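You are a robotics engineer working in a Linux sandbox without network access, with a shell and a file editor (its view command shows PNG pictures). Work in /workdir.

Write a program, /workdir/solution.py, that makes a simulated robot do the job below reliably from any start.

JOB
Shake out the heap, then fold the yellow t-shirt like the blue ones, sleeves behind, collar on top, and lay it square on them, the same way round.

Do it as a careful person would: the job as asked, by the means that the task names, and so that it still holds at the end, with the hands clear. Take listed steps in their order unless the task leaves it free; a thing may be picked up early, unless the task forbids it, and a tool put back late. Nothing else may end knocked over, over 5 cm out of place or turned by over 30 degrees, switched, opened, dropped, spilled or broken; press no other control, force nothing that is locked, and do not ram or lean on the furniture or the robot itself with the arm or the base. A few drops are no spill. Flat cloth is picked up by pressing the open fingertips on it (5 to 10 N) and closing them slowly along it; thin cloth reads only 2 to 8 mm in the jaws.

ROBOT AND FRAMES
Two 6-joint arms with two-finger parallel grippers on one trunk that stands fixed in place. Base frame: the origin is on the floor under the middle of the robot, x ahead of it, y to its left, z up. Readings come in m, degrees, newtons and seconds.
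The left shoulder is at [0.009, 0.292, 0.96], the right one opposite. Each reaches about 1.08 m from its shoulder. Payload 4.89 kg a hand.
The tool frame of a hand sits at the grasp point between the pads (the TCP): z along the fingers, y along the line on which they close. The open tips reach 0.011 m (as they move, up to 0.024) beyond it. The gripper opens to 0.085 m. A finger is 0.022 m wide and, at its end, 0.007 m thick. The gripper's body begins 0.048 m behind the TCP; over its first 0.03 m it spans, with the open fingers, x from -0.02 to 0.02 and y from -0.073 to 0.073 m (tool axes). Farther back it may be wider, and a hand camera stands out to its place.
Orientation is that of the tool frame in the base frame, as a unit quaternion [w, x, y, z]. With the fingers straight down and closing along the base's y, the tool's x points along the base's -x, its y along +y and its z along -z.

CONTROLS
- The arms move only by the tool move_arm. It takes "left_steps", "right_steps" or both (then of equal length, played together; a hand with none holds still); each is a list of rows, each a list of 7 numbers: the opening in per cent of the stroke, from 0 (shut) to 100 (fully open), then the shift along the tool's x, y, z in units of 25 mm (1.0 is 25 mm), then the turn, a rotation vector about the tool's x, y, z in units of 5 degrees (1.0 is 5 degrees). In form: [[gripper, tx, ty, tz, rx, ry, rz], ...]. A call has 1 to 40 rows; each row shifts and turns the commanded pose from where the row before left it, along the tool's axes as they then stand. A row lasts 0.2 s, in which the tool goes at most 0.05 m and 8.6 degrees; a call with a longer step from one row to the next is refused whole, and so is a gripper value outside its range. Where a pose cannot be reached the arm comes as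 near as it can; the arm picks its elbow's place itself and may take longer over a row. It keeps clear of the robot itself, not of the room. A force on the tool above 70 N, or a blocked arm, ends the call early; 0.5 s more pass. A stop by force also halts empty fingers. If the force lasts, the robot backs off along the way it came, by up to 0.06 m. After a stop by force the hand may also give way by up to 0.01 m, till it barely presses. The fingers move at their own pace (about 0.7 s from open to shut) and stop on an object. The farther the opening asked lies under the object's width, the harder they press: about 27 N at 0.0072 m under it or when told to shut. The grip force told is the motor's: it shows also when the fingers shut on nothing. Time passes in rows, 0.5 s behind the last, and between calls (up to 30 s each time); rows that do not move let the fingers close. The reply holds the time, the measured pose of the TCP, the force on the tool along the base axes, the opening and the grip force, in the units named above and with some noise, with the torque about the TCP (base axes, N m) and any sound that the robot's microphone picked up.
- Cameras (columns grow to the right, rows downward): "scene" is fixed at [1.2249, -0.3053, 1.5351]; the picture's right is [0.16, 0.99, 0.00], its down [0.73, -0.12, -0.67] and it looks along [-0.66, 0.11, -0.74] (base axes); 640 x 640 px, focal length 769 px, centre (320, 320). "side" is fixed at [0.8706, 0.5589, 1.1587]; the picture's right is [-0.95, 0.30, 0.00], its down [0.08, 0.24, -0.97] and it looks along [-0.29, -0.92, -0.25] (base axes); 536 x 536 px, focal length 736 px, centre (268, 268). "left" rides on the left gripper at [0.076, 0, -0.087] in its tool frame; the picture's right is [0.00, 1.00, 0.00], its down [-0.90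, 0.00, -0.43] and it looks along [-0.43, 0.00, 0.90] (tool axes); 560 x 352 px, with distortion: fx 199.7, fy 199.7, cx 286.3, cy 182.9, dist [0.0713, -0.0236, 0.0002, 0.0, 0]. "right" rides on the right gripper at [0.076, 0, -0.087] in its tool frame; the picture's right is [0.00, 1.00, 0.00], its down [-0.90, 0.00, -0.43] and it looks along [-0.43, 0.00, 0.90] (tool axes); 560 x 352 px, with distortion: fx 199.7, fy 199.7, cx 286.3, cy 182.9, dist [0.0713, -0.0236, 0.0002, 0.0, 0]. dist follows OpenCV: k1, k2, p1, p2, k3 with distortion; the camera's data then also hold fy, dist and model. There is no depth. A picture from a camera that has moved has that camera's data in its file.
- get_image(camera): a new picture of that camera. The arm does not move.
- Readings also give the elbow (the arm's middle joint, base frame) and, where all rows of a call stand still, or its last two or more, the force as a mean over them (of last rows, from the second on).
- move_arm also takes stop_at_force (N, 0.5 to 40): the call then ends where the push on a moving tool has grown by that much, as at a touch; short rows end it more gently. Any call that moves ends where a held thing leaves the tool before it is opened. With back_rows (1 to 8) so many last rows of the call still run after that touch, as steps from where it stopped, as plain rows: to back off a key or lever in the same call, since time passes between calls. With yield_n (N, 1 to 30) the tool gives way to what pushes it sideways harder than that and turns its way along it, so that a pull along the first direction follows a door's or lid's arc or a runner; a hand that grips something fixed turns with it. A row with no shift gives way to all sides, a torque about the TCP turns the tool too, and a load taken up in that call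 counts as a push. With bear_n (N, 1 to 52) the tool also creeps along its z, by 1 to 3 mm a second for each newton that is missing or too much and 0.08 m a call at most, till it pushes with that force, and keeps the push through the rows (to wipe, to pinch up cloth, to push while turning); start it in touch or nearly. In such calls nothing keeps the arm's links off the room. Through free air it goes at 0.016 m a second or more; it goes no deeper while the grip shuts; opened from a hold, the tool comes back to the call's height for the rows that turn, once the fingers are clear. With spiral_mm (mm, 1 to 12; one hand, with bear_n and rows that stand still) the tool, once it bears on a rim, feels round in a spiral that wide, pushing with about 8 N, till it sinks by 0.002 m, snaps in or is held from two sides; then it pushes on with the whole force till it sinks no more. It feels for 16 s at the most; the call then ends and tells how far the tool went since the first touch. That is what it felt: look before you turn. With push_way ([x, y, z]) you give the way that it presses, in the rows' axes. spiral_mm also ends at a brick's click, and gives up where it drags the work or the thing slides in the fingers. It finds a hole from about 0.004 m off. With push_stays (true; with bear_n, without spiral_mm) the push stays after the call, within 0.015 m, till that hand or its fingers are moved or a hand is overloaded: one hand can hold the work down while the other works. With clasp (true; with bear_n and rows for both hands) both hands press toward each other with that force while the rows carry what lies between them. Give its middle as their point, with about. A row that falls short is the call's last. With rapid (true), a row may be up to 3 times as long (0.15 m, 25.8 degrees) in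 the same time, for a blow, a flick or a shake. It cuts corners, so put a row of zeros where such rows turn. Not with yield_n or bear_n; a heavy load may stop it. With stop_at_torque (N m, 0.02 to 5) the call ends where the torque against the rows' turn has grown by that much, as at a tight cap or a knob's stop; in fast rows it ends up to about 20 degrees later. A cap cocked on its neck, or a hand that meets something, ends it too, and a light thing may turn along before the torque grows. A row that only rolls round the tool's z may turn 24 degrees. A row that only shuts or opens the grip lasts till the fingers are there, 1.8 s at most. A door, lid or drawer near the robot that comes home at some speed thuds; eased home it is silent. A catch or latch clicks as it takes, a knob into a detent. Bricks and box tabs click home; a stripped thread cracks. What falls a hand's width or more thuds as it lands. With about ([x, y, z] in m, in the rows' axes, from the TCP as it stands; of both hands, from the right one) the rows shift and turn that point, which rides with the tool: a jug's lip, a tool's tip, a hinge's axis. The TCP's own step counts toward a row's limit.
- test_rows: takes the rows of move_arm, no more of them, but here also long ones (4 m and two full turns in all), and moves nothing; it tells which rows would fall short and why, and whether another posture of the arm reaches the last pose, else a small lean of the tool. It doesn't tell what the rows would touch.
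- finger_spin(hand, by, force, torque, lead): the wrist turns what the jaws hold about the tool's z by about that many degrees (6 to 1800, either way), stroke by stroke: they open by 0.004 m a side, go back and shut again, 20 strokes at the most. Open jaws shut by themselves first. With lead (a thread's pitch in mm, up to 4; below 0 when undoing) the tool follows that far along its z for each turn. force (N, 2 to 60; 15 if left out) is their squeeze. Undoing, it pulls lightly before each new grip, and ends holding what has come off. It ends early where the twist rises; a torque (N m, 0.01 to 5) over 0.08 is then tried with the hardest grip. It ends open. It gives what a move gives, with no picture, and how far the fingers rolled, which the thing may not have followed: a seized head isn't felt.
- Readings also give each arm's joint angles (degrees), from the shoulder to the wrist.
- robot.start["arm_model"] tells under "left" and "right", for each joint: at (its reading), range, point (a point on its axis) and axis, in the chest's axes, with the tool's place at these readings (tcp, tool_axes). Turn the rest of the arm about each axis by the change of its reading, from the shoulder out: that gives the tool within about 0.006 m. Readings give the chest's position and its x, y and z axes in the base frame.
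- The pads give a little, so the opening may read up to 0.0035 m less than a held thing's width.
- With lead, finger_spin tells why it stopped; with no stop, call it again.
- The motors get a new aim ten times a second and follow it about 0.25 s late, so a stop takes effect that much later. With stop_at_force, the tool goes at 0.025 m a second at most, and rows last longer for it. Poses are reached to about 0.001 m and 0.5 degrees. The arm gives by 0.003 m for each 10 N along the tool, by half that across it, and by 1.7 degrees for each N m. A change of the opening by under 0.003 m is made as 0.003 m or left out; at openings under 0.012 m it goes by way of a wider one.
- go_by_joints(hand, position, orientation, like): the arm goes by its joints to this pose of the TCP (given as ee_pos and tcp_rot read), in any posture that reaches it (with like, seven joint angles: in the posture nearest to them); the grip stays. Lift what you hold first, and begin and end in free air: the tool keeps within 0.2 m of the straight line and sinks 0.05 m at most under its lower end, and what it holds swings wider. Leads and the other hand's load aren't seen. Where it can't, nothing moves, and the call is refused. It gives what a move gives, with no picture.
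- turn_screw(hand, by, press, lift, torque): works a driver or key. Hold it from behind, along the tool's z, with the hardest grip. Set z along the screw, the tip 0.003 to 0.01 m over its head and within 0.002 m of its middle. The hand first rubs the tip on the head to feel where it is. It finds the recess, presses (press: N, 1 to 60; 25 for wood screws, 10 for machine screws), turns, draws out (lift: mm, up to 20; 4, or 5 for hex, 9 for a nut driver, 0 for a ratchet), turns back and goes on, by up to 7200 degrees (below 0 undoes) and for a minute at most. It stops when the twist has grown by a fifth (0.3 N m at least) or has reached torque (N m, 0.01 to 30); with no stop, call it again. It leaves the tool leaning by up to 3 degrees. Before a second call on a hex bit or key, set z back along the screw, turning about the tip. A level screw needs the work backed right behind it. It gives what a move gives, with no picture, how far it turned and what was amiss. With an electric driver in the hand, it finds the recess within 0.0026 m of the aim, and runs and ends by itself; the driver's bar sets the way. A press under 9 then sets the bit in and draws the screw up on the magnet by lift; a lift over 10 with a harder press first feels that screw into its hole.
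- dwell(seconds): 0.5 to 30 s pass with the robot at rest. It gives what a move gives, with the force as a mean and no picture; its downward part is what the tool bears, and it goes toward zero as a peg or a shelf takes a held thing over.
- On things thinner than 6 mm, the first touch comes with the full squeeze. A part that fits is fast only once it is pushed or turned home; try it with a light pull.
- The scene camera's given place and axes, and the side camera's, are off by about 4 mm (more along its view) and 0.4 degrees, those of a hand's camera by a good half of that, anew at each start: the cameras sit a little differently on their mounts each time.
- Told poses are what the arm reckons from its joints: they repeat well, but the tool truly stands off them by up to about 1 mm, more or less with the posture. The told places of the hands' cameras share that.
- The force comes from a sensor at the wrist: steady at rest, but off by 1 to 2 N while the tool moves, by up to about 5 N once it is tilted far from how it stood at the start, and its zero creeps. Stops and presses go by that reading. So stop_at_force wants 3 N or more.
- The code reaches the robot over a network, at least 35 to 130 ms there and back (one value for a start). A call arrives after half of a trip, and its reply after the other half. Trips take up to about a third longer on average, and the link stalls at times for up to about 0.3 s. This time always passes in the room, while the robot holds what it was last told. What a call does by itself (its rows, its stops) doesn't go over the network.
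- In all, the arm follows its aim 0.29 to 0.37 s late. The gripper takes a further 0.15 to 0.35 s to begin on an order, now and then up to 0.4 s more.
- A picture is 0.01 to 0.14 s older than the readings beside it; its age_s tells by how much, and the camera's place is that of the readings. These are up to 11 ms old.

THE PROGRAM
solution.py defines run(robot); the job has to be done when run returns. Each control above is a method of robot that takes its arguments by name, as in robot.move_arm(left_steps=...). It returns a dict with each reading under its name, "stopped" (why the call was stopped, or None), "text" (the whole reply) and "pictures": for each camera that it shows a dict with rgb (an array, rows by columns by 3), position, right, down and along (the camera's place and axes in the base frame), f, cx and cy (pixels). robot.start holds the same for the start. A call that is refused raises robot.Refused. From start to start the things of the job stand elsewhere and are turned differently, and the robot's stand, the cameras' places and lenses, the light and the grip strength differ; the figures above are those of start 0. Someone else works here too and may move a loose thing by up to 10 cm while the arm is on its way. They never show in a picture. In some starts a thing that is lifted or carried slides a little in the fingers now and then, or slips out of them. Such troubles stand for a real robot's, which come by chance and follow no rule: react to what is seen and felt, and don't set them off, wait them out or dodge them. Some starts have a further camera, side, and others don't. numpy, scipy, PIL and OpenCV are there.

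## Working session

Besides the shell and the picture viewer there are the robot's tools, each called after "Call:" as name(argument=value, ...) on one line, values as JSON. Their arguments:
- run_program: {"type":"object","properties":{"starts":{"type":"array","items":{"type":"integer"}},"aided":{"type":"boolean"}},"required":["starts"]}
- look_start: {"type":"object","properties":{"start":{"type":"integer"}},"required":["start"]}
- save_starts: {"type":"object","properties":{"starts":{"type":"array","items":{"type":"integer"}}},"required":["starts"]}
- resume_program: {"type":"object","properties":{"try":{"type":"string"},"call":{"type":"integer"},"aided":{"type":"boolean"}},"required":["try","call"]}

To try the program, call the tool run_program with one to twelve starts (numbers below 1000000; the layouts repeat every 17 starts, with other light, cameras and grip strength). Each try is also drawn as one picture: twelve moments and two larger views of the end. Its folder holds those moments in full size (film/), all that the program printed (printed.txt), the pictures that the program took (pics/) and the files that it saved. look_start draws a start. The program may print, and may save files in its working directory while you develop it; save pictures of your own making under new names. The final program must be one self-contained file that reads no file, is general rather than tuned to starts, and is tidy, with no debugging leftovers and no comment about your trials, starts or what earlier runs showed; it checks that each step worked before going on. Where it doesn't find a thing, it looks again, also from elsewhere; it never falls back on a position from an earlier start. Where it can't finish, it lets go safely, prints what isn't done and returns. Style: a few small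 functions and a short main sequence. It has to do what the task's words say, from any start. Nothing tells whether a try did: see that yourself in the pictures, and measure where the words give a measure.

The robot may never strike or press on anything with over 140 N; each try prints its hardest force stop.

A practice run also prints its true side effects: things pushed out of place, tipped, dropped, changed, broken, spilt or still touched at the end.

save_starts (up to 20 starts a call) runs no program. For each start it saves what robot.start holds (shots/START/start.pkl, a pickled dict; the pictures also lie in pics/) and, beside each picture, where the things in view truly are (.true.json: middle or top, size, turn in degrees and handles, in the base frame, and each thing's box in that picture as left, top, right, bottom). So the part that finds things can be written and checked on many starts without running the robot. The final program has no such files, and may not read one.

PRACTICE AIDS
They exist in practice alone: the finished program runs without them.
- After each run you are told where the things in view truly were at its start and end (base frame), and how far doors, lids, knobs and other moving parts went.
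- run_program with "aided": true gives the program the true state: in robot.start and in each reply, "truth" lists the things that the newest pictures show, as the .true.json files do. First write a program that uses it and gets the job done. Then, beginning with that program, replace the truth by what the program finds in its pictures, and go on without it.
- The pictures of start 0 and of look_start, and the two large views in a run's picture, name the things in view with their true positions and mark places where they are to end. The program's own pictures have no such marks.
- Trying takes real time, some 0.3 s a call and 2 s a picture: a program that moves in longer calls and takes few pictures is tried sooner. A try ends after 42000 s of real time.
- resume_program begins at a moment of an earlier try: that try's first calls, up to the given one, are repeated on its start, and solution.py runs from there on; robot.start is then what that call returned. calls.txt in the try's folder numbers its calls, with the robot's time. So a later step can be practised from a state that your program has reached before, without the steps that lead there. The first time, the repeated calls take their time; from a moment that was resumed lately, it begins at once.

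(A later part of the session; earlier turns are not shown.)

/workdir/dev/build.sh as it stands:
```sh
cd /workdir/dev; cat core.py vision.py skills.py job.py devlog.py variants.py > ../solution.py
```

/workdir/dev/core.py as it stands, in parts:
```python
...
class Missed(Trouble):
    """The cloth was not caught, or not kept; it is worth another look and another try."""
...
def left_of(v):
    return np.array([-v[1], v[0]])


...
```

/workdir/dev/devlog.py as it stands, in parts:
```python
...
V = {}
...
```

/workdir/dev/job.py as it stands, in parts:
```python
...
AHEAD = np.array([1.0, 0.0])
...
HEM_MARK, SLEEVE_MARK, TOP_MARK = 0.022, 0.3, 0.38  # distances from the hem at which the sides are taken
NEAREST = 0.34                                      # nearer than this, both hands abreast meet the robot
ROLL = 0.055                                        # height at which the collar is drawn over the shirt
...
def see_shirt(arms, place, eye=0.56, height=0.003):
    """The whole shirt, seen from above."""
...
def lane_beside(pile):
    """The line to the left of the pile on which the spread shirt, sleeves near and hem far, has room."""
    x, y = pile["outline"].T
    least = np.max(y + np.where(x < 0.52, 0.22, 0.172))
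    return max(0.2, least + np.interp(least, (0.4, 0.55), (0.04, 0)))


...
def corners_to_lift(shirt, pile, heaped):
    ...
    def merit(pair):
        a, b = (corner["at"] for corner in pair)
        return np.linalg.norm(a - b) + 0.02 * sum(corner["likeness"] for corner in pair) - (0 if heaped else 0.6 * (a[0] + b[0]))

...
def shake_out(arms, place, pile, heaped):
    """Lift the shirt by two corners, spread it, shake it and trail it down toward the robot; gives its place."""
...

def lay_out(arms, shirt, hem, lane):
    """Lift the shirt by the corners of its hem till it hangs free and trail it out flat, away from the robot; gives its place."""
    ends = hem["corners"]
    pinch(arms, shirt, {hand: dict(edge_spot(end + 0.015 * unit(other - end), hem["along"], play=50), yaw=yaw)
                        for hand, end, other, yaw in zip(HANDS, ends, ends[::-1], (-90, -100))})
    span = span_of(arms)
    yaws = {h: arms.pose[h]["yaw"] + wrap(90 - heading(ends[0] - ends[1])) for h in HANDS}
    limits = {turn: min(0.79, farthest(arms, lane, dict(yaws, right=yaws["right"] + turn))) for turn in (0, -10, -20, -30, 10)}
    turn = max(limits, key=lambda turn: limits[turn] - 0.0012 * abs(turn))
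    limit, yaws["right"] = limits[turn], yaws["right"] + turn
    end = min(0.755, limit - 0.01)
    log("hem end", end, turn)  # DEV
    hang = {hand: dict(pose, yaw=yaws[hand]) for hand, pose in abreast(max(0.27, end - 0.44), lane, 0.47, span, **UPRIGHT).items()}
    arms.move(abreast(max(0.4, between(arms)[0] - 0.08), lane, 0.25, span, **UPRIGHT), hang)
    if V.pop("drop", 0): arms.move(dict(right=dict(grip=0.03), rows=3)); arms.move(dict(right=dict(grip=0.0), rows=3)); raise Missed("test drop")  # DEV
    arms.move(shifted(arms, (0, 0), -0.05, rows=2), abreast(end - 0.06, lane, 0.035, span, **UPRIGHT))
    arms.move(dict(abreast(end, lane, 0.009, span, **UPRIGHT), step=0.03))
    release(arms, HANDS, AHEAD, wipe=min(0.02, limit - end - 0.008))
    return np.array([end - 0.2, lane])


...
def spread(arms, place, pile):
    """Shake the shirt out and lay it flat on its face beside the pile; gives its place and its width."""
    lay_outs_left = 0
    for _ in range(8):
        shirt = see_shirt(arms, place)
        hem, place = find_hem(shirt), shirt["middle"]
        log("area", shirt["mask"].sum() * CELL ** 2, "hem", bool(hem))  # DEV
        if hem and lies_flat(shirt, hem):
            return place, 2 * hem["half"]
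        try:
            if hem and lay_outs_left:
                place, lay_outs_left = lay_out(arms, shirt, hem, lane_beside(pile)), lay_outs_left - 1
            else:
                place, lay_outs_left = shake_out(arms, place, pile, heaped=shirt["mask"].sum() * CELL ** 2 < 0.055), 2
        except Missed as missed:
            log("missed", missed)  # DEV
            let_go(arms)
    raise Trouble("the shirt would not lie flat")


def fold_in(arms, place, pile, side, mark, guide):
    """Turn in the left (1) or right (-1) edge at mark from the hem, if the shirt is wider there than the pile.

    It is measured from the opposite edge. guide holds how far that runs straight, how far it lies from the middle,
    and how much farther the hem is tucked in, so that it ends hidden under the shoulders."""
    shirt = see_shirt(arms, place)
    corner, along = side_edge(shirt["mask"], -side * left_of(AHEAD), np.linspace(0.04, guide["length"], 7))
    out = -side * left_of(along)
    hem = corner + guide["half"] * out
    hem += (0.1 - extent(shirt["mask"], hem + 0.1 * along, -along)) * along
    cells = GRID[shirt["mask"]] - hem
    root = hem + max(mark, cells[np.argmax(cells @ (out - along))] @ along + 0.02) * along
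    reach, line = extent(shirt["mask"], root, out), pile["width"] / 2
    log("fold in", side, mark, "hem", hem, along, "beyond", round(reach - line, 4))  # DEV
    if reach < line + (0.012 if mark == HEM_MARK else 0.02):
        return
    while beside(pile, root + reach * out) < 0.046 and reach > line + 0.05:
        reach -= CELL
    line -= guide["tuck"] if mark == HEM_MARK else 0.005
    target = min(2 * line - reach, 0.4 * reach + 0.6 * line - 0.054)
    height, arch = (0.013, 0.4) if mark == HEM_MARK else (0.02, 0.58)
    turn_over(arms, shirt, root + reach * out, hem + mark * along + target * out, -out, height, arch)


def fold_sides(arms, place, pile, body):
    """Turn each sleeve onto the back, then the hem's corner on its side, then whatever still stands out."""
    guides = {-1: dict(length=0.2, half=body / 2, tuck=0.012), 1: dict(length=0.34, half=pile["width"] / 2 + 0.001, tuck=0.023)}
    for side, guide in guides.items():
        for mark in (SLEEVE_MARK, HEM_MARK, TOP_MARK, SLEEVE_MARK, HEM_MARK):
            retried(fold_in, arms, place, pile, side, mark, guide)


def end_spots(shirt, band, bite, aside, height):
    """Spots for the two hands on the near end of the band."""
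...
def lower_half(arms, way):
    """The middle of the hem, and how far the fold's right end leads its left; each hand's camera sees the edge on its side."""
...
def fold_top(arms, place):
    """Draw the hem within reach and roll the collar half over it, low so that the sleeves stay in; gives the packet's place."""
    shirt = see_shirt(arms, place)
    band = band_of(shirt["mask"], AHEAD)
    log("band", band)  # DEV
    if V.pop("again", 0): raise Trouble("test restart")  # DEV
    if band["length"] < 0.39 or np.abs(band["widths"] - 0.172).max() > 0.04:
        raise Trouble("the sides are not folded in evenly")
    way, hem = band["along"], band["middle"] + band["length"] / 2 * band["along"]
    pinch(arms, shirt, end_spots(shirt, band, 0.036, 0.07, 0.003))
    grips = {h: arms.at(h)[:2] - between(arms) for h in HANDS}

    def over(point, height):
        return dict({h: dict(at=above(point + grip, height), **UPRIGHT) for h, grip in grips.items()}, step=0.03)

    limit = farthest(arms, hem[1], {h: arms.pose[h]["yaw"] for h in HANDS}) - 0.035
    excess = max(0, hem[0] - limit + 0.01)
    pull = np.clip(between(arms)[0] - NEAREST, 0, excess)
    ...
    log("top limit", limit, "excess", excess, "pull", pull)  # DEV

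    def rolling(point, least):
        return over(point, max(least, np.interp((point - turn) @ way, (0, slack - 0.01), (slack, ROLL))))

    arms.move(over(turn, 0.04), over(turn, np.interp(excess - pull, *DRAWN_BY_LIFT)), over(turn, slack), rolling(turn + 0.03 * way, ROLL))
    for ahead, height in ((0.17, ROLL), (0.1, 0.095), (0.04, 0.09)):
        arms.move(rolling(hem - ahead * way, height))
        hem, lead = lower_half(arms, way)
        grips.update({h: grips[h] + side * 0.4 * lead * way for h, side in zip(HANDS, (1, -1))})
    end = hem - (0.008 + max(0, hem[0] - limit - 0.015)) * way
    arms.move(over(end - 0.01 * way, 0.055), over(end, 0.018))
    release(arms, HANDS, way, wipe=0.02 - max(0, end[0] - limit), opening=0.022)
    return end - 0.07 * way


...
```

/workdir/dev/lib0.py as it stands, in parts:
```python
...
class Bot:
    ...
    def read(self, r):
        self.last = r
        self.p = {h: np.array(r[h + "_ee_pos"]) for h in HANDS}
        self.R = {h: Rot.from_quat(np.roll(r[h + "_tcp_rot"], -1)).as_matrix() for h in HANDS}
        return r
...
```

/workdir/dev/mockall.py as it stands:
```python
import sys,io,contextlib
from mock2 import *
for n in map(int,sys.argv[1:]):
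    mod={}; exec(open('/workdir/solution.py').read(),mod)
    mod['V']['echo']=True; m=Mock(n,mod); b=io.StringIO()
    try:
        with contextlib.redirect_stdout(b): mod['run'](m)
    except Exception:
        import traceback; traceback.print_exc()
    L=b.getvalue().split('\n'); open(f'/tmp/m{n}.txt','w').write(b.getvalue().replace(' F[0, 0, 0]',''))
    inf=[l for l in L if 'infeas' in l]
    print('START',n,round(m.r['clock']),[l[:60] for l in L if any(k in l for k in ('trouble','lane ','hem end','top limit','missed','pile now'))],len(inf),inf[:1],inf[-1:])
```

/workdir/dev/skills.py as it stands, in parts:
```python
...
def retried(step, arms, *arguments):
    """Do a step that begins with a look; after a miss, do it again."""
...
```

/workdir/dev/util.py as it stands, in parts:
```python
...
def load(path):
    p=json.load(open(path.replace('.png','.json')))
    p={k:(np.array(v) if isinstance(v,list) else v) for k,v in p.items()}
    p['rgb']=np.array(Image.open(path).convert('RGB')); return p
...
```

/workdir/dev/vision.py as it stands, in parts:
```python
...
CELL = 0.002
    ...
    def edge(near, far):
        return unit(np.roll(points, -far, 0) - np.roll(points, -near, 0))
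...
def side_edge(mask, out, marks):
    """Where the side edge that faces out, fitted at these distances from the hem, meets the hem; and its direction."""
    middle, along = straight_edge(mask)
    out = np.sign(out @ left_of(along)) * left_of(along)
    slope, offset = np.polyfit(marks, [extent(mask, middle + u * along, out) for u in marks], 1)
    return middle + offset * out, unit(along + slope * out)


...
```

```bash
cd /workdir/dev; for f in core vision skills job; do cp $f.py old_${f}9.py; done; python - <<'E'
def sub(f,a,b):
    s=open(f).read(); assert s.count(a)==1,(f,a,s.count(a)); open(f,'w').write(s.replace(a,b))
sub('job.py','''    It is measured from the opposite edge. guide holds how far that runs straight, how far it lies from the middle,
    and how much farther the hem is tucked in, so that it ends hidden under the shoulders."""
    shirt = see_shirt(arms, place)
    corner, along = side_edge(shirt["mask"], -side * left_of(AHEAD), np.linspace(0.04, guide["length"], 7))
    out = -side * left_of(along)
    hem = corner + guide["half"] * out
''','''    It is measured from a straight side edge: guide holds how far that runs, and how far left of the middle it lies."""
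    shirt = see_shirt(arms, place)
    corner, along = side_edge(shirt["mask"], guide["left"] * left_of(AHEAD), np.linspace(0.04, guide["length"], 7))
    out = -side * left_of(along)
    hem = corner + guide["left"] * left_of(along)
''')
sub('job.py','''    line -= guide["tuck"] if mark == HEM_MARK else 0.005
''','''    line -= HEM_TUCK[side] if mark == HEM_MARK else 0.003
''')
sub('job.py','''    guides = {-1: dict(length=0.2, half=body / 2, tuck=0.012), 1: dict(length=0.34, half=pile["width"] / 2 + 0.001, tuck=0.023)}
    for side, guide in guides.items():
        for mark in (SLEEVE_MARK, HEM_MARK, TOP_MARK, SLEEVE_MARK, HEM_MARK):
''','''    left_seam, right_fold = dict(length=0.2, left=body / 2), dict(length=0.34, left=-pile["width"] / 2)
    for side, guide in ((-1, left_seam), (1, right_fold)):
        retried(fold_in, arms, place, pile, side, SLEEVE_MARK, left_seam)
        for mark in (HEM_MARK, TOP_MARK, SLEEVE_MARK, HEM_MARK):
''')
sub('job.py','''NEAREST = 0.34 ''','''HEM_TUCK = {-1: 0.012, 1: 0.022}                    # the hem is folded narrower, so that it ends hidden under the shoulders
NEAREST = 0.34 ''')
sub('job.py','end_spots(shirt, band, 0.036, 0.07, 0.003)','end_spots(shirt, band, 0.04, 0.07, 0.003)')
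sub('job.py','''                place, lay_outs_left = shake_out(arms, place, pile, heaped=shirt["mask"].sum() * CELL ** 2 < 0.055), 2
''','''                heaped = shirt["mask"].sum() * CELL ** 2 < 0.055 and abs(place[1] - lane) > 0.1
                place, lay_outs_left = shake_out(arms, place, pile, heaped), 2
''')
sub('job.py','''    lay_outs_left = 0
''','''    lane, lay_outs_left = lane_beside(pile), 0
''')
sub('job.py','lay_out(arms, shirt, hem, lane_beside(pile))','lay_out(arms, shirt, hem, lane)')
sub('job.py','''        hem, lead = lower_half(arms, way)
''','''        hem, lead = lower_half(arms, way)
        if ahead == 0.1 and V.pop("askew", 0): raise Missed("test askew")  # DEV
''')
E
sed -n '/^def fold_in/,/^def end_spots/p' job.py
cat > variants.py <<'E'
VARIANTS={**{k:dict(again=1,once=0) for k in (4,)}, **{k:dict(askew=1,once=0) for k in (5,14)}, **{k:dict(drop=1,once=0) for k in (10,)}}
RESUME={}
E
bash build.sh; python mockall.py 0 12 | cut -c1-150; grep "fold in" /tmp/m12.txt
python - <<'E'
import random,os
random.seed(2026)
print([17*random.randrange(1000,58000)+L for L in (16,12,12,5,14,4,10,13,6,15,9,8)])
E
```

```text
def fold_in(arms, place, pile, side, mark, guide):
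    """Turn in the left (1) or right (-1) edge at mark from the hem, if the shirt is wider there than the pile.

    It is measured from a straight side edge: guide holds how far that runs, and how far left of the middle it lies."""
    shirt = see_shirt(arms, place)
    corner, along = side_edge(shirt["mask"], guide["left"] * left_of(AHEAD), np.linspace(0.04, guide["length"], 7))
    out = -side * left_of(along)
    hem = corner + guide["left"] * left_of(along)
    hem += (0.1 - extent(shirt["mask"], hem + 0.1 * along, -along)) * along
    cells = GRID[shirt["mask"]] - hem
    root = hem + max(mark, cells[np.argmax(cells @ (out - along))] @ along + 0.02) * along
    reach, line = extent(shirt["mask"], root, out), pile["width"] / 2
    log("fold in", side, mark, "hem", hem, along, "beyond", round(reach - line, 4))  # DEV
    if reach < line + (0.012 if mark == HEM_MARK else 0.02):
        return
    while beside(pile, root + reach * out) < 0.046 and reach > line + 0.05:
        reach -= CELL
    line -= HEM_TUCK[side] if mark == HEM_MARK else 0.003
    target = min(2 * line - reach, 0.4 * reach + 0.6 * line - 0.054)
    height, arch = (0.013, 0.4) if mark == HEM_MARK else (0.02, 0.58)
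    turn_over(arms, shirt, root + reach * out, hem + mark * along + target * out, -out, height, arch)


def fold_sides(arms, place, pile, body):
    """Turn each sleeve onto the back, then the hem's corner on its side, then whatever still stands out."""
    left_seam, right_fold = dict(length=0.2, left=body / 2), dict(length=0.34, left=-pile["width"] / 2)
    for side, guide in ((-1, left_seam), (1, right_fold)):
        retried(fold_in, arms, place, pile, side, SLEEVE_MARK, left_seam)
        for mark in (HEM_MARK, TOP_MARK, SLEEVE_MARK, HEM_MARK):
            retried(fold_in, arms, place, pile, side, mark, guide)


def end_spots(shirt, band, bite, aside, height):
START 0 162 ['hem end 0.755 0', 'top limit 0.765 excess 0.03000001525878903 pull 0.0300000152', 'pile now (array([-0.001,  0.   ]), np.float64(-0.1223
START 12 175 ['hem end 0.71 0', 'top limit 0.5349999999999998 excess 0.27800002193450946 pull', 'pile now (array([-0.001, -0.   ]), np.float64(-0.0030
fold in -1 0.3 hem [0.733 0.55 ] [-1.  0.] beyond 0.1169
fold in -1 0.022 hem [0.733 0.55 ] [-1.  0.] beyond 0.0609
fold in -1 0.38 hem [0.733 0.55 ] [-1.  0.] beyond 0.0029
fold in -1 0.3 hem [0.733 0.55 ] [-1.  0.] beyond 0.0029
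fold in -1 0.022 hem [0.733 0.55 ] [-1.  0.] beyond 0.0029
fold in 1 0.3 hem [0.733 0.55 ] [-1.  0.] beyond 0.1149
fold in 1 0.022 hem [0.733 0.547] [-1.  0.] beyond 0.0618
fold in 1 0.38 hem [0.733 0.547] [-1. -0.] beyond 0.0038
fold in 1 0.3 hem [0.733 0.547] [-1. -0.] beyond 0.0038
fold in 1 0.022 hem [0.733 0.547] [-1. -0.] beyond 0.0058
[149718, 372941, 576856, 587219, 738052, 975124, 131352, 265774, 686619, 709408, 637067, 485613]
```

```bash
cd /workdir/dev; grep -A9 "^band" /tmp/m12.txt | cut -c1-200; cat > /tmp/t13.py <<'E'
src=open('/workdir/solution.py').read()
m={}; exec(src,m); m['V']['echo']=1
import numpy as np
class A:
    blocks={}
    def __init__(s,span): s.span=span
    def at(s,h): return np.array([0,(s.span/2 if h=='left' else -s.span/2),0])
for y in (0.5,0.53,0.55,0.565,0.58):
  for span in (0.12,0.13,0.14):
    print(y,span,[[round(float(m['farthest'](A(span),y,dict(left=float(l),right=float(r)))),2) for r in (80,90,100,110,120,130)] for l in (-90,)])
E
python /tmp/t13.py
```

```text
band {'middle': array([0.589, 0.55 ]), 'along': array([1., 0.]), 'length': np.float64(0.4279999990463257), 'width': np.float64(0.1859998960494995), 'widths': array([0.186, 0.186, 0.186, 0.186, 0.186, 
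[    6s  130.6] 20r l:[0.389, 0.62, 0.822] y-90 l[6, 0] w44.0 r:[0.388, 0.485, 0.824] y100 l[3, 16] w44.0 
   pic left
   changed 0.0 seen 0.9904255319148936
   pic right
   changed 0.0 seen 1.0
[    6s  132.0]  4r l:[0.389, 0.62, 0.743] y-90 l[6, 0] w44.0 r:[0.388, 0.485, 0.745] y100 l[3, 16] w44.0 
[    6s  133.8]  6r l:[0.409, 0.62, 0.743] y-90 l[6, 0] w4.0 r:[0.407, 0.489, 0.745] y100 l[3, 16] w4.0 
top limit 0.5349999999999998 excess 0.27800002193450946 pull 0.06824522411421724
[    6s  136.2]  9r l:[0.341, 0.62, 0.952] y-90 l[0, 0] w4.0 r:[0.339, 0.489, 0.952] y100 l[-2, 20] w4.0 
0.5 0.12 [[0.71, 0.71, 0.71, 0.71, 0.71, 0.71]]
0.5 0.13 [[0.71, 0.71, 0.71, 0.71, 0.71, 0.71]]
0.5 0.14 [[0.72, 0.72, 0.72, 0.72, 0.72, 0.72]]
0.53 0.12 [[0.67, 0.67, 0.67, 0.67, 0.67, 0.67]]
0.53 0.13 [[0.67, 0.67, 0.67, 0.67, 0.67, 0.67]]
0.53 0.14 [[0.68, 0.68, 0.68, 0.68, 0.68, 0.68]]
0.55 0.12 [[0.64, 0.64, 0.64, 0.64, 0.64, 0.64]]
0.55 0.13 [[0.64, 0.64, 0.64, 0.64, 0.64, 0.64]]
0.55 0.14 [[0.65, 0.65, 0.65, 0.65, 0.65, 0.65]]
0.565 0.12 [[0.61, 0.61, 0.61, 0.61, 0.61, 0.61]]
0.565 0.13 [[0.62, 0.62, 0.62, 0.62, 0.62, 0.62]]
0.565 0.14 [[0.63, 0.63, 0.63, 0.63, 0.63, 0.63]]
0.58 0.12 [[0.59, 0.59, 0.59, 0.59, 0.59, 0.59]]
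0.58 0.13 [[0.59, 0.59, 0.59, 0.59, 0.59, 0.59]]
0.58 0.14 [[0.6, 0.6, 0.6, 0.6, 0.6, 0.6]]
```

Call:
run_program(starts=[149718,372941,576856,587219,738052,975124,131352,265774,686619,709408,637067,485613], aided=true)

```text
start 149718: the program ran to its end; ended at 221 s after 130 calls; force stops 0; side effects: none; picture: runs/026_start149718/film.png
truly, at the start (base frame, m): small yellow t-shirt middle [0.824, 0.18, 0.772], its own corners (two of the hem, then the upper outer ends) [[0.748, 0.157, 0.741], [0.816, 0.182, 0.741], [0.894, 0.095, 0.741], [0.753, 0.242, 0.741]], the middle of its top edge [0.911, 0.176, 0.745], 21% lying open; folded blue t-shirt middle [0.56, 0.264, 0.771], turned -68.0 degrees; folded blue t-shirt middle [0.562, 0.257, 0.75], turned -71.0 degrees
truly, at the end (base frame, m): small yellow t-shirt middle [0.553, 0.269, 0.795], its own corners (two of the hem, then the upper outer ends) [[0.608, 0.303, 0.789], [0.651, 0.245, 0.787], [0.591, 0.306, 0.804], [0.617, 0.296, 0.783]], the middle of its top edge [0.663, 0.3, 0.783], 30% lying open; folded blue t-shirt middle [0.56, 0.264, 0.771], turned -68.0 degrees; folded blue t-shirt middle [0.562, 0.257, 0.75], turned -71.0 degrees
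off [0.003 0.007] size 0.222 0.204 fill 0.907
Not done neatly: the shirt lies folded on the pile, its edges within 2.0 cm and its size within 2.7 cm of the pile's.

start 372941: the program ran to its end; ended at 212 s after 128 calls; force stops 0; side effects: none; picture: runs/026_start372941/film.png
truly, at the start (base frame, m): small yellow t-shirt middle [0.717, 0.096, 0.772], its own corners (two of the hem, then the upper outer ends) [[0.643, 0.066, 0.741], [0.709, 0.097, 0.741], [0.795, 0.018, 0.741], [0.64, 0.151, 0.741]], the middle of its top edge [0.804, 0.101, 0.745], 20% lying open; folded blue t-shirt middle [0.518, 0.242, 0.771], turned -70.0 degrees; folded blue t-shirt middle [0.521, 0.236, 0.75], turned -73.0 degrees
truly, at the end (base frame, m): small yellow t-shirt middle [0.516, 0.243, 0.796], its own corners (two of the hem, then the upper outer ends) [[0.59, 0.276, 0.794], [0.607, 0.249, 0.794], [0.537, 0.24, 0.786], [0.503, 0.288, 0.791]], the middle of its top edge [0.626, 0.272, 0.783], 27% lying open; folded blue t-shirt middle [0.518, 0.242, 0.771], turned -70.0 degrees; folded blue t-shirt middle [0.521, 0.236, 0.75], turned -73.0 degrees
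off [ 0.007 -0.004] size 0.214 0.186 fill 0.952
Done: the shirt lies folded on the pile, its edges within 0.8 cm and its size within 0.8 cm of the pile's.

start 576856: the program ran to its end; ended at 211 s after 128 calls; force stops 0; side effects: none; picture: runs/026_start576856/film.png
truly, at the start (base frame, m): small yellow t-shirt middle [0.717, 0.096, 0.772], its own corners (two of the hem, then the upper outer ends) [[0.643, 0.066, 0.741], [0.709, 0.097, 0.741], [0.795, 0.018, 0.741], [0.64, 0.151, 0.741]], the middle of its top edge [0.804, 0.101, 0.745], 20% lying open; folded blue t-shirt middle [0.518, 0.242, 0.771], turned -70.0 degrees; folded blue t-shirt middle [0.521, 0.236, 0.75], turned -73.0 degrees
truly, at the end (base frame, m): small yellow t-shirt middle [0.518, 0.24, 0.795], its own corners (two of the hem, then the upper outer ends) [[0.593, 0.28, 0.801], [0.627, 0.23, 0.793], [0.557, 0.273, 0.806], [0.578, 0.216, 0.796]], the middle of its top edge [0.616, 0.272, 0.786], 27% lying open; folded blue t-shirt middle [0.518, 0.242, 0.771], turned -70.0 degrees; folded blue t-shirt middle [0.521, 0.236, 0.75], turned -73.0 degrees
off [ 0.005 -0.006] size 0.218 0.201 fill 0.89
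Done: the shirt lies folded on the pile, its edges within 1.5 cm and its size within 1.9 cm of the pile's.

start 587219: the program ran to its end; ended at 530 s after 276 calls; force stops 0; side effects: none; picture: runs/026_start587219/film.png
truly, at the start (base frame, m): small yellow t-shirt middle [0.799, 0.076, 0.772], its own corners (two of the hem, then the upper outer ends) [[0.725, 0.048, 0.741], [0.792, 0.077, 0.741], [0.875, -0.004, 0.741], [0.724, 0.133, 0.741]], the middle of its top edge [0.886, 0.079, 0.745], 21% lying open; folded blue t-shirt middle [0.503, 0.166, 0.771], turned -59.0 degrees; folded blue t-shirt middle [0.505, 0.155, 0.75], turned -61.0 degrees
truly, at the end (base frame, m): small yellow t-shirt middle [0.446, 0.465, 0.75], its own corners (two of the hem, then the upper outer ends) [[0.401, 0.716, 0.742], [0.593, 0.596, 0.75], [0.415, 0.388, 0.747], [0.594, 0.479, 0.741]], the middle of its top edge [0.414, 0.302, 0.748], 48% lying open; folded blue t-shirt middle [0.503, 0.166, 0.771], turned -59.0 degrees; folded blue t-shirt middle [0.505, 0.155, 0.75], turned -61.0 degrees
A step failed: the sides are not folded in evenly.
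A step failed: the shirt would not lie flat.
A step failed: the arms have no room for this move.
Not done: the yellow shirt does not lie folded on the blue ones.

start 738052: the program ran to its end; ended at 257 s after 165 calls; force stops 0; side effects: none; picture: runs/026_start738052/film.png
truly, at the start (base frame, m): small yellow t-shirt middle [0.742, 0.003, 0.772], its own corners (two of the hem, then the upper outer ends) [[0.667, 0.029, 0.741], [0.737, 0.009, 0.741], [0.752, -0.107, 0.741], [0.72, 0.095, 0.741]], the middle of its top edge [0.812, -0.049, 0.745], 21% lying open; folded blue t-shirt middle [0.469, 0.05, 0.771], turned -111.0 degrees; folded blue t-shirt middle [0.464, 0.046, 0.75], turned -114.0 degrees
truly, at the end (base frame, m): small yellow t-shirt middle [0.457, 0.055, 0.796], its own corners (two of the hem, then the upper outer ends) [[0.535, 0.041, 0.791], [0.529, 0.003, 0.795], [0.464, 0.065, 0.794], [0.47, 0.047, 0.793]], the middle of its top edge [0.559, 0.007, 0.783], 27% lying open; folded blue t-shirt middle [0.469, 0.05, 0.771], turned -111.0 degrees; folded blue t-shirt middle [0.464, 0.046, 0.75], turned -114.0 degrees
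off [-0.003  0.002] size 0.214 0.183 fill 0.957
Done: the shirt lies folded on the pile, its edges within 0.4 cm and its size within 0.4 cm of the pile's.

start 975124: the program ran to its end; ended at 624 s after 334 calls; force stops 0; side effects: none; picture: runs/026_start975124/film.png
truly, at the start (base frame, m): small yellow t-shirt middle [0.762, -0.004, 0.772], its own corners (two of the hem, then the upper outer ends) [[0.683, 0.005, 0.741], [0.756, 0.0, 0.741], [0.793, -0.11, 0.741], [0.721, 0.081, 0.741]], the middle of its top edge [0.84, -0.042, 0.745], 20% lying open; folded blue t-shirt middle [0.469, -0.022, 0.771], turned -80.0 degrees; folded blue t-shirt middle [0.471, -0.024, 0.75], turned -83.0 degrees
truly, at the end (base frame, m): small yellow t-shirt middle [0.423, 0.323, 0.75], its own corners (two of the hem, then the upper outer ends) [[0.35, 0.573, 0.742], [0.563, 0.457, 0.742], [0.37, 0.282, 0.745], [0.565, 0.308, 0.743]], the middle of its top edge [0.368, 0.142, 0.741], 48% lying open; folded blue t-shirt middle [0.469, -0.022, 0.771], turned -80.0 degrees; folded blue t-shirt middle [0.471, -0.024, 0.75], turned -83.0 degrees
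A step failed: test restart.
A step failed: the shirt would not lie flat.
A step failed: the shirt would not lie flat.
Not done: the yellow shirt does not lie folded on the blue ones.

start 131352: the program ran to its end; ended at 703 s after 378 calls; force stops 0; side effects: none; picture: runs/026_start131352/film.png
truly, at the start (base frame, m): small yellow t-shirt middle [0.816, -0.246, 0.772], its own corners (two of the hem, then the upper outer ends) [[0.738, -0.238, 0.741], [0.81, -0.242, 0.741], [0.849, -0.352, 0.741], [0.775, -0.162, 0.741]], the middle of its top edge [0.896, -0.282, 0.745], 21% lying open; folded blue t-shirt middle [0.478, -0.235, 0.771], turned -99.0 degrees; folded blue t-shirt middle [0.475, -0.248, 0.75], turned -101.0 degrees
truly, at the end (base frame, m): small yellow t-shirt middle [0.419, 0.178, 0.754], its own corners (two of the hem, then the upper outer ends) [[0.369, 0.419, 0.742], [0.565, 0.229, 0.745], [0.365, 0.019, 0.754], [0.578, 0.204, 0.745]], the middle of its top edge [0.383, 0.028, 0.744], 38% lying open; folded blue t-shirt middle [0.478, -0.235, 0.771], turned -99.0 degrees; folded blue t-shirt middle [0.475, -0.248, 0.75], turned -101.0 degrees
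A step failed: the shirt would not lie flat.
A step failed: the shirt would not lie flat.
A step failed: the shirt would not lie flat.
Not done: the yellow shirt does not lie folded on the blue ones.

start 265774: the program ran to its end; ended at 201 s after 127 calls; force stops 0; side effects: none; picture: runs/026_start265774/film.png
truly, at the start (base frame, m): small yellow t-shirt middle [0.762, 0.063, 0.772], its own corners (two of the hem, then the upper outer ends) [[0.683, 0.068, 0.741], [0.756, 0.067, 0.741], [0.799, -0.041, 0.741], [0.718, 0.146, 0.741]], the middle of its top edge [0.842, 0.029, 0.745], 20% lying open; folded blue t-shirt middle [0.444, -0.026, 0.771], turned -90.0 degrees; folded blue t-shirt middle [0.442, -0.035, 0.75], turned -92.0 degrees
truly, at the end (base frame, m): small yellow t-shirt middle [0.437, -0.017, 0.796], its own corners (two of the hem, then the upper outer ends) [[0.514, -0.013, 0.798], [0.514, -0.046, 0.798], [0.459, -0.008, 0.806], [0.453, -0.002, 0.79]], the middle of its top edge [0.546, -0.019, 0.784], 26% lying open; folded blue t-shirt middle [0.444, -0.026, 0.771], turned -90.0 degrees; folded blue t-shirt middle [0.442, -0.035, 0.75], turned -92.0 degrees
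off [0.004 0.008] size 0.225 0.182 fill 0.92
Done: the shirt lies folded on the pile, its edges within 0.9 cm and its size within 1.1 cm of the pile's.

start 686619: the program ran to its end; ended at 213 s after 127 calls; force stops 0; side effects: none; picture: runs/026_start686619/film.png
truly, at the start (base frame, m): small yellow t-shirt middle [0.821, 0.125, 0.772], its own corners (two of the hem, then the upper outer ends) [[0.743, 0.116, 0.741], [0.815, 0.129, 0.741], [0.877, 0.03, 0.741], [0.762, 0.199, 0.741]], the middle of its top edge [0.906, 0.108, 0.745], 20% lying open; folded blue t-shirt middle [0.511, 0.086, 0.771], turned -82.0 degrees; folded blue t-shirt middle [0.513, 0.082, 0.75], turned -85.0 degrees
truly, at the end (base frame, m): small yellow t-shirt middle [0.502, 0.088, 0.795], its own corners (two of the hem, then the upper outer ends) [[0.571, 0.128, 0.804], [0.611, 0.033, 0.786], [0.571, 0.084, 0.795], [0.495, 0.113, 0.796]], the middle of its top edge [0.606, 0.108, 0.783], 27% lying open; folded blue t-shirt middle [0.511, 0.086, 0.771], turned -82.0 degrees; folded blue t-shirt middle [0.513, 0.082, 0.75], turned -85.0 degrees
off [-0.     0.002] size 0.217 0.193 fill 0.891
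Done: the shirt lies folded on the pile, its edges within 0.7 cm and its size within 1.0 cm of the pile's.

start 709408: the program ran to its end; ended at 210 s after 132 calls; force stops 0; side effects: none; picture: runs/026_start709408/film.png
truly, at the start (base frame, m): small yellow t-shirt middle [0.859, -0.206, 0.772], its own corners (two of the hem, then the upper outer ends) [[0.784, -0.181, 0.741], [0.854, -0.201, 0.741], [0.869, -0.316, 0.741], [0.837, -0.115, 0.741]], the middle of its top edge [0.929, -0.258, 0.745], 20% lying open; folded blue t-shirt middle [0.5, -0.195, 0.771], turned -88.0 degrees; folded blue t-shirt middle [0.5, -0.202, 0.75], turned -90.0 degrees
truly, at the end (base frame, m): small yellow t-shirt middle [0.486, -0.193, 0.796], its own corners (two of the hem, then the upper outer ends) [[0.582, -0.142, 0.796], [0.614, -0.257, 0.795], [0.453, -0.167, 0.812], [0.466, -0.147, 0.794]], the middle of its top edge [0.587, -0.202, 0.787], 28% lying open; folded blue t-shirt middle [0.5, -0.195, 0.771], turned -88.0 degrees; folded blue t-shirt middle [0.5, -0.202, 0.75], turned -90.0 degrees
off [ 0.001 -0.003] size 0.215 0.197 fill 0.951
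Done: the shirt lies folded on the pile, its edges within 1.3 cm and its size within 1.9 cm of the pile's.

start 637067: the program ran to its end; ended at 209 s after 126 calls; force stops 0; side effects: none; picture: runs/026_start637067/film.png
truly, at the start (base frame, m): small yellow t-shirt middle [0.676, -0.035, 0.772], its own corners (two of the hem, then the upper outer ends) [[0.6, -0.057, 0.741], [0.668, -0.033, 0.741], [0.746, -0.121, 0.741], [0.606, 0.028, 0.741]], the middle of its top edge [0.763, -0.039, 0.745], 21% lying open; folded blue t-shirt middle [0.381, 0.062, 0.771], turned -66.0 degrees; folded blue t-shirt middle [0.383, 0.053, 0.75], turned -69.0 degrees
truly, at the end (base frame, m): small yellow t-shirt middle [0.367, 0.065, 0.795], its own corners (two of the hem, then the upper outer ends) [[0.431, 0.112, 0.806], [0.455, 0.087, 0.798], [0.359, 0.122, 0.794], [0.397, 0.048, 0.795]], the middle of its top edge [0.469, 0.103, 0.786], 26% lying open; folded blue t-shirt middle [0.381, 0.062, 0.771], turned -66.0 degrees; folded blue t-shirt middle [0.383, 0.053, 0.75], turned -69.0 degrees; green napkin middle [0.685, 0.914, 0.761], its own corners [[0.649, 0.925, 0.741], [0.584, 0.853, 0.741], [0.756, 0.764, 0.741], [0.759, 1.008, 0.741]], 33% lying open
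off [0.001 0.009] size 0.225 0.18 fill 0.925
Done: the shirt lies folded on the pile, its edges within 1.0 cm and its size within 1.3 cm of the pile's.

start 485613: the program ran to its end; ended at 211 s after 125 calls; force stops 0; side effects: none; picture: runs/026_start485613/film.png
truly, at the start (base frame, m): small yellow t-shirt middle [0.743, 0.08, 0.772], its own corners (two of the hem, then the upper outer ends) [[0.664, 0.084, 0.741], [0.737, 0.084, 0.741], [0.781, -0.024, 0.741], [0.697, 0.162, 0.741]], the middle of its top edge [0.824, 0.048, 0.745], 21% lying open; folded blue t-shirt middle [0.526, 0.113, 0.771], turned -96.0 degrees; folded blue t-shirt middle [0.523, 0.1, 0.75], turned -98.0 degrees
truly, at the end (base frame, m): small yellow t-shirt middle [0.519, 0.115, 0.796], its own corners (two of the hem, then the upper outer ends) [[0.592, 0.12, 0.791], [0.579, 0.084, 0.802], [0.536, 0.105, 0.792], [0.563, 0.128, 0.8]], the middle of its top edge [0.627, 0.08, 0.783], 27% lying open; folded blue t-shirt middle [0.526, 0.113, 0.771], turned -96.0 degrees; folded blue t-shirt middle [0.523, 0.1, 0.75], turned -98.0 degrees
off [0.004 0.   ] size 0.222 0.182 fill 0.955
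Done: the shirt lies folded on the pile, its edges within 0.8 cm and its size within 0.9 cm of the pile's.
```

```bash
cd /workdir/dev; cat > views.py <<'E'
import sys,glob,os,json,subprocess
# views.py out run first n : the high views after the cloth was moved
out,run,first,n=sys.argv[1],sys.argv[2],int(sys.argv[3]),int(sys.argv[4])
fs=sorted(glob.glob(f'/workdir/runs/{run}/pics/*.png'))
P=[(int(os.path.basename(f)[:3]),os.path.basename(f)[4:-4],json.load(open(f[:-3]+'json'))['position'][2]) for f in fs]
high=[p[0] for p in P if p[1]=='left' and p[2]>1.25 and p[0]>0]
keep=[k for i,k in enumerate(high) if i and k-high[i-1]>4][first:first+n]
subprocess.run(['python','/workdir/dev/sheet.py',out,str(n),os.environ.get('SZ','260'),f"{run}:"+",".join(f"{k}@0.745@0.3" for k in keep)])
E
python views.py /tmp/v1.png 026_start587219 6 6; python views.py /tmp/v2.png 026_start975124 5 6; python views.py /tmp/v3.png 026_start131352 0 6;  python views.py /tmp/v4.png 026_start738052 5 6; python -c "
from PIL import Image
a=[Image.open(f'/tmp/v{i}.png') for i in (1,2,3,4)]; W=Image.new('RGB',(max(i.width for i in a),sum(i.height for i in a))); y=0
for i in a: W.paste(i,(0,y)); y+=i.height
W.save('/tmp/c.png')"; for r in 587219 975124 131352; do echo == $r; grep "^corners\|^area\|^missed\|^trouble\|^hem end" ../runs/026_start$r/log.txt | sed 's/np.float64//g; s/array//g; s/inward/in/g;s/likeness/lk/g' | sed -E 's/([0-9]\.[0-9]{3})[0-9]+/\1/g; s/  +/ /g' | head -16| cut -c1-200; done
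```

```text
== 587219
area 0.030 hem False
corners ({'at': ([0.702, 0.147]), 'in': ([ 0.788, -0.616]), 'lk': (0.954)}, {'at': ([ 0.88 , -0.021]), 'in': ([-0.256, 0.967]), 'lk': (0.947)})
area 0.093 hem True
hem end 0.755 0
area 0.142 hem True
missed the fingers shut on nothing
missed test askew
trouble the sides are not folded in evenly
area 0.043 hem False
corners ({'at': ([0.625, 0.567]), 'in': ([-0.668, -0.744]), 'lk': (0.986)}, {'at': ([0.344, 0.459]), 'in': ([0.993, 0.12 ]), 'lk': (0.237)})
area 0.065 hem False
corners ({'at': ([0.359, 0.724]), 'in': ([ 0.377, -0.926]), 'lk': (0.880)}, {'at': ([0.382, 0.281]), 'in': ([-0.328, 0.945]), 'lk': (0.841)})
area 0.065 hem False
corners ({'at': ([0.366, 0.736]), 'in': ([ 0.366, -0.931]), 'lk': (0.983)}, {'at': ([0.368, 0.287]), 'in': ([0.045, 0.999]), 'lk': (0.599)})
area 0.063 hem False
corners ({'at': ([0.355, 0.739]), 'in': ([ 0.426, -0.905]), 'lk': (0.494)}, {'at': ([0.374, 0.287]), 'in': ([-0.268, 0.963]), 'lk': (0.208)})
== 975124
area 0.030 hem False
corners ({'at': ([0.71 , 0.103]), 'in': ([ 0.377, -0.926]), 'lk': (0.913)}, {'at': ([ 0.79 , -0.126]), 'in': ([0.207, 0.978]), 'lk': (0.984)})
area 0.096 hem True
hem end 0.755 0
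area 0.144 hem True
trouble test restart
area 0.070 hem False
corners ({'at': ([0.782, 0.412]), 'in': ([-0.77 , -0.638]), 'lk': (0.964)}, {'at': ([0.347, 0.288]), 'in': ([0.944, 0.331]), 'lk': (0.950)})
area 0.068 hem False
corners ({'at': ([0.372, 0.539]), 'in': ([ 0.434, -0.901]), 'lk': (0.519)}, {'at': ([0.365, 0.114]), 'in': ([0.138, 0.99 ]), 'lk': (0.089)})
area 0.070 hem False
corners ({'at': ([0.348, 0.555]), 'in': ([ 0.618, -0.786]), 'lk': (0.651)}, {'at': ([0.362, 0.113]), 'in': ([0.221, 0.975]), 'lk': (0.123)})
area 0.070 hem False
corners ({'at': ([0.352, 0.556]), 'in': ([ 0.341, -0.94 ]), 'lk': (0.109)}, {'at': ([0.368, 0.112]), 'in': ([0.089, 0.996]), 'lk': (0.895)})
area 0.068 hem False
corners ({'at': ([0.357, 0.564]), 'in': ([ 0.022, -1. ]), 'lk': (0.145)}, {'at': ([0.362, 0.115]), 'in': ([0.086, 0.996]), 'lk': (0.629)})
== 131352
area 0.030 hem False
corners ({'at': ([ 0.763, -0.143]), 'in': ([ 0.379, -0.925]), 'lk': (0.917)}, {'at': ([ 0.844, -0.37 ]), 'in': ([0.195, 0.981]), 'lk': (0.985)})
area 0.097 hem True
hem end 0.755 0
missed test drop
area 0.031 hem False
corners ({'at': ([0.465, 0.348]), 'in': ([ 0.986, -0.166]), 'lk': (0.539)}, {'at': ([0.666, 0.307]), 'in': ([-0.997, -0.079]), 'lk': (0.120)})
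area 0.074 hem False
corners ({'at': ([0.37 , 0.333]), 'in': ([ 0.476, -0.879]), 'lk': (0.982)}, {'at': ([0.5 , 0.002]), 'in': ([-0.333, 0.943]), 'lk': (0.369)})
area 0.073 hem False
corners ({'at': ([0.354, 0.395]), 'in': ([ 0.678, -0.735]), 'lk': (0.417)}, {'at': ([ 0.35 , -0.007]), 'in': ([0.451, 0.893]), 'lk': (0.172)})
area 0.073 hem False
corners ({'at': ([0.357, 0.419]), 'in': ([ 0.594, -0.804]), 'lk': (0.731)}, {'at': ([0.353, 0.004]), 'in': ([0.329, 0.944]), 'lk': (0.423)})
area 0.072 hem False
corners ({'at': ([0.351, 0.415]), 'in': ([ 0.39 , -0.921]), 'lk': (0.680)}, {'at': ([ 0.363, -0.023]), 'in': ([0.174, 0.985]), 'lk': (0.645)})
area 0.075 hem False
```

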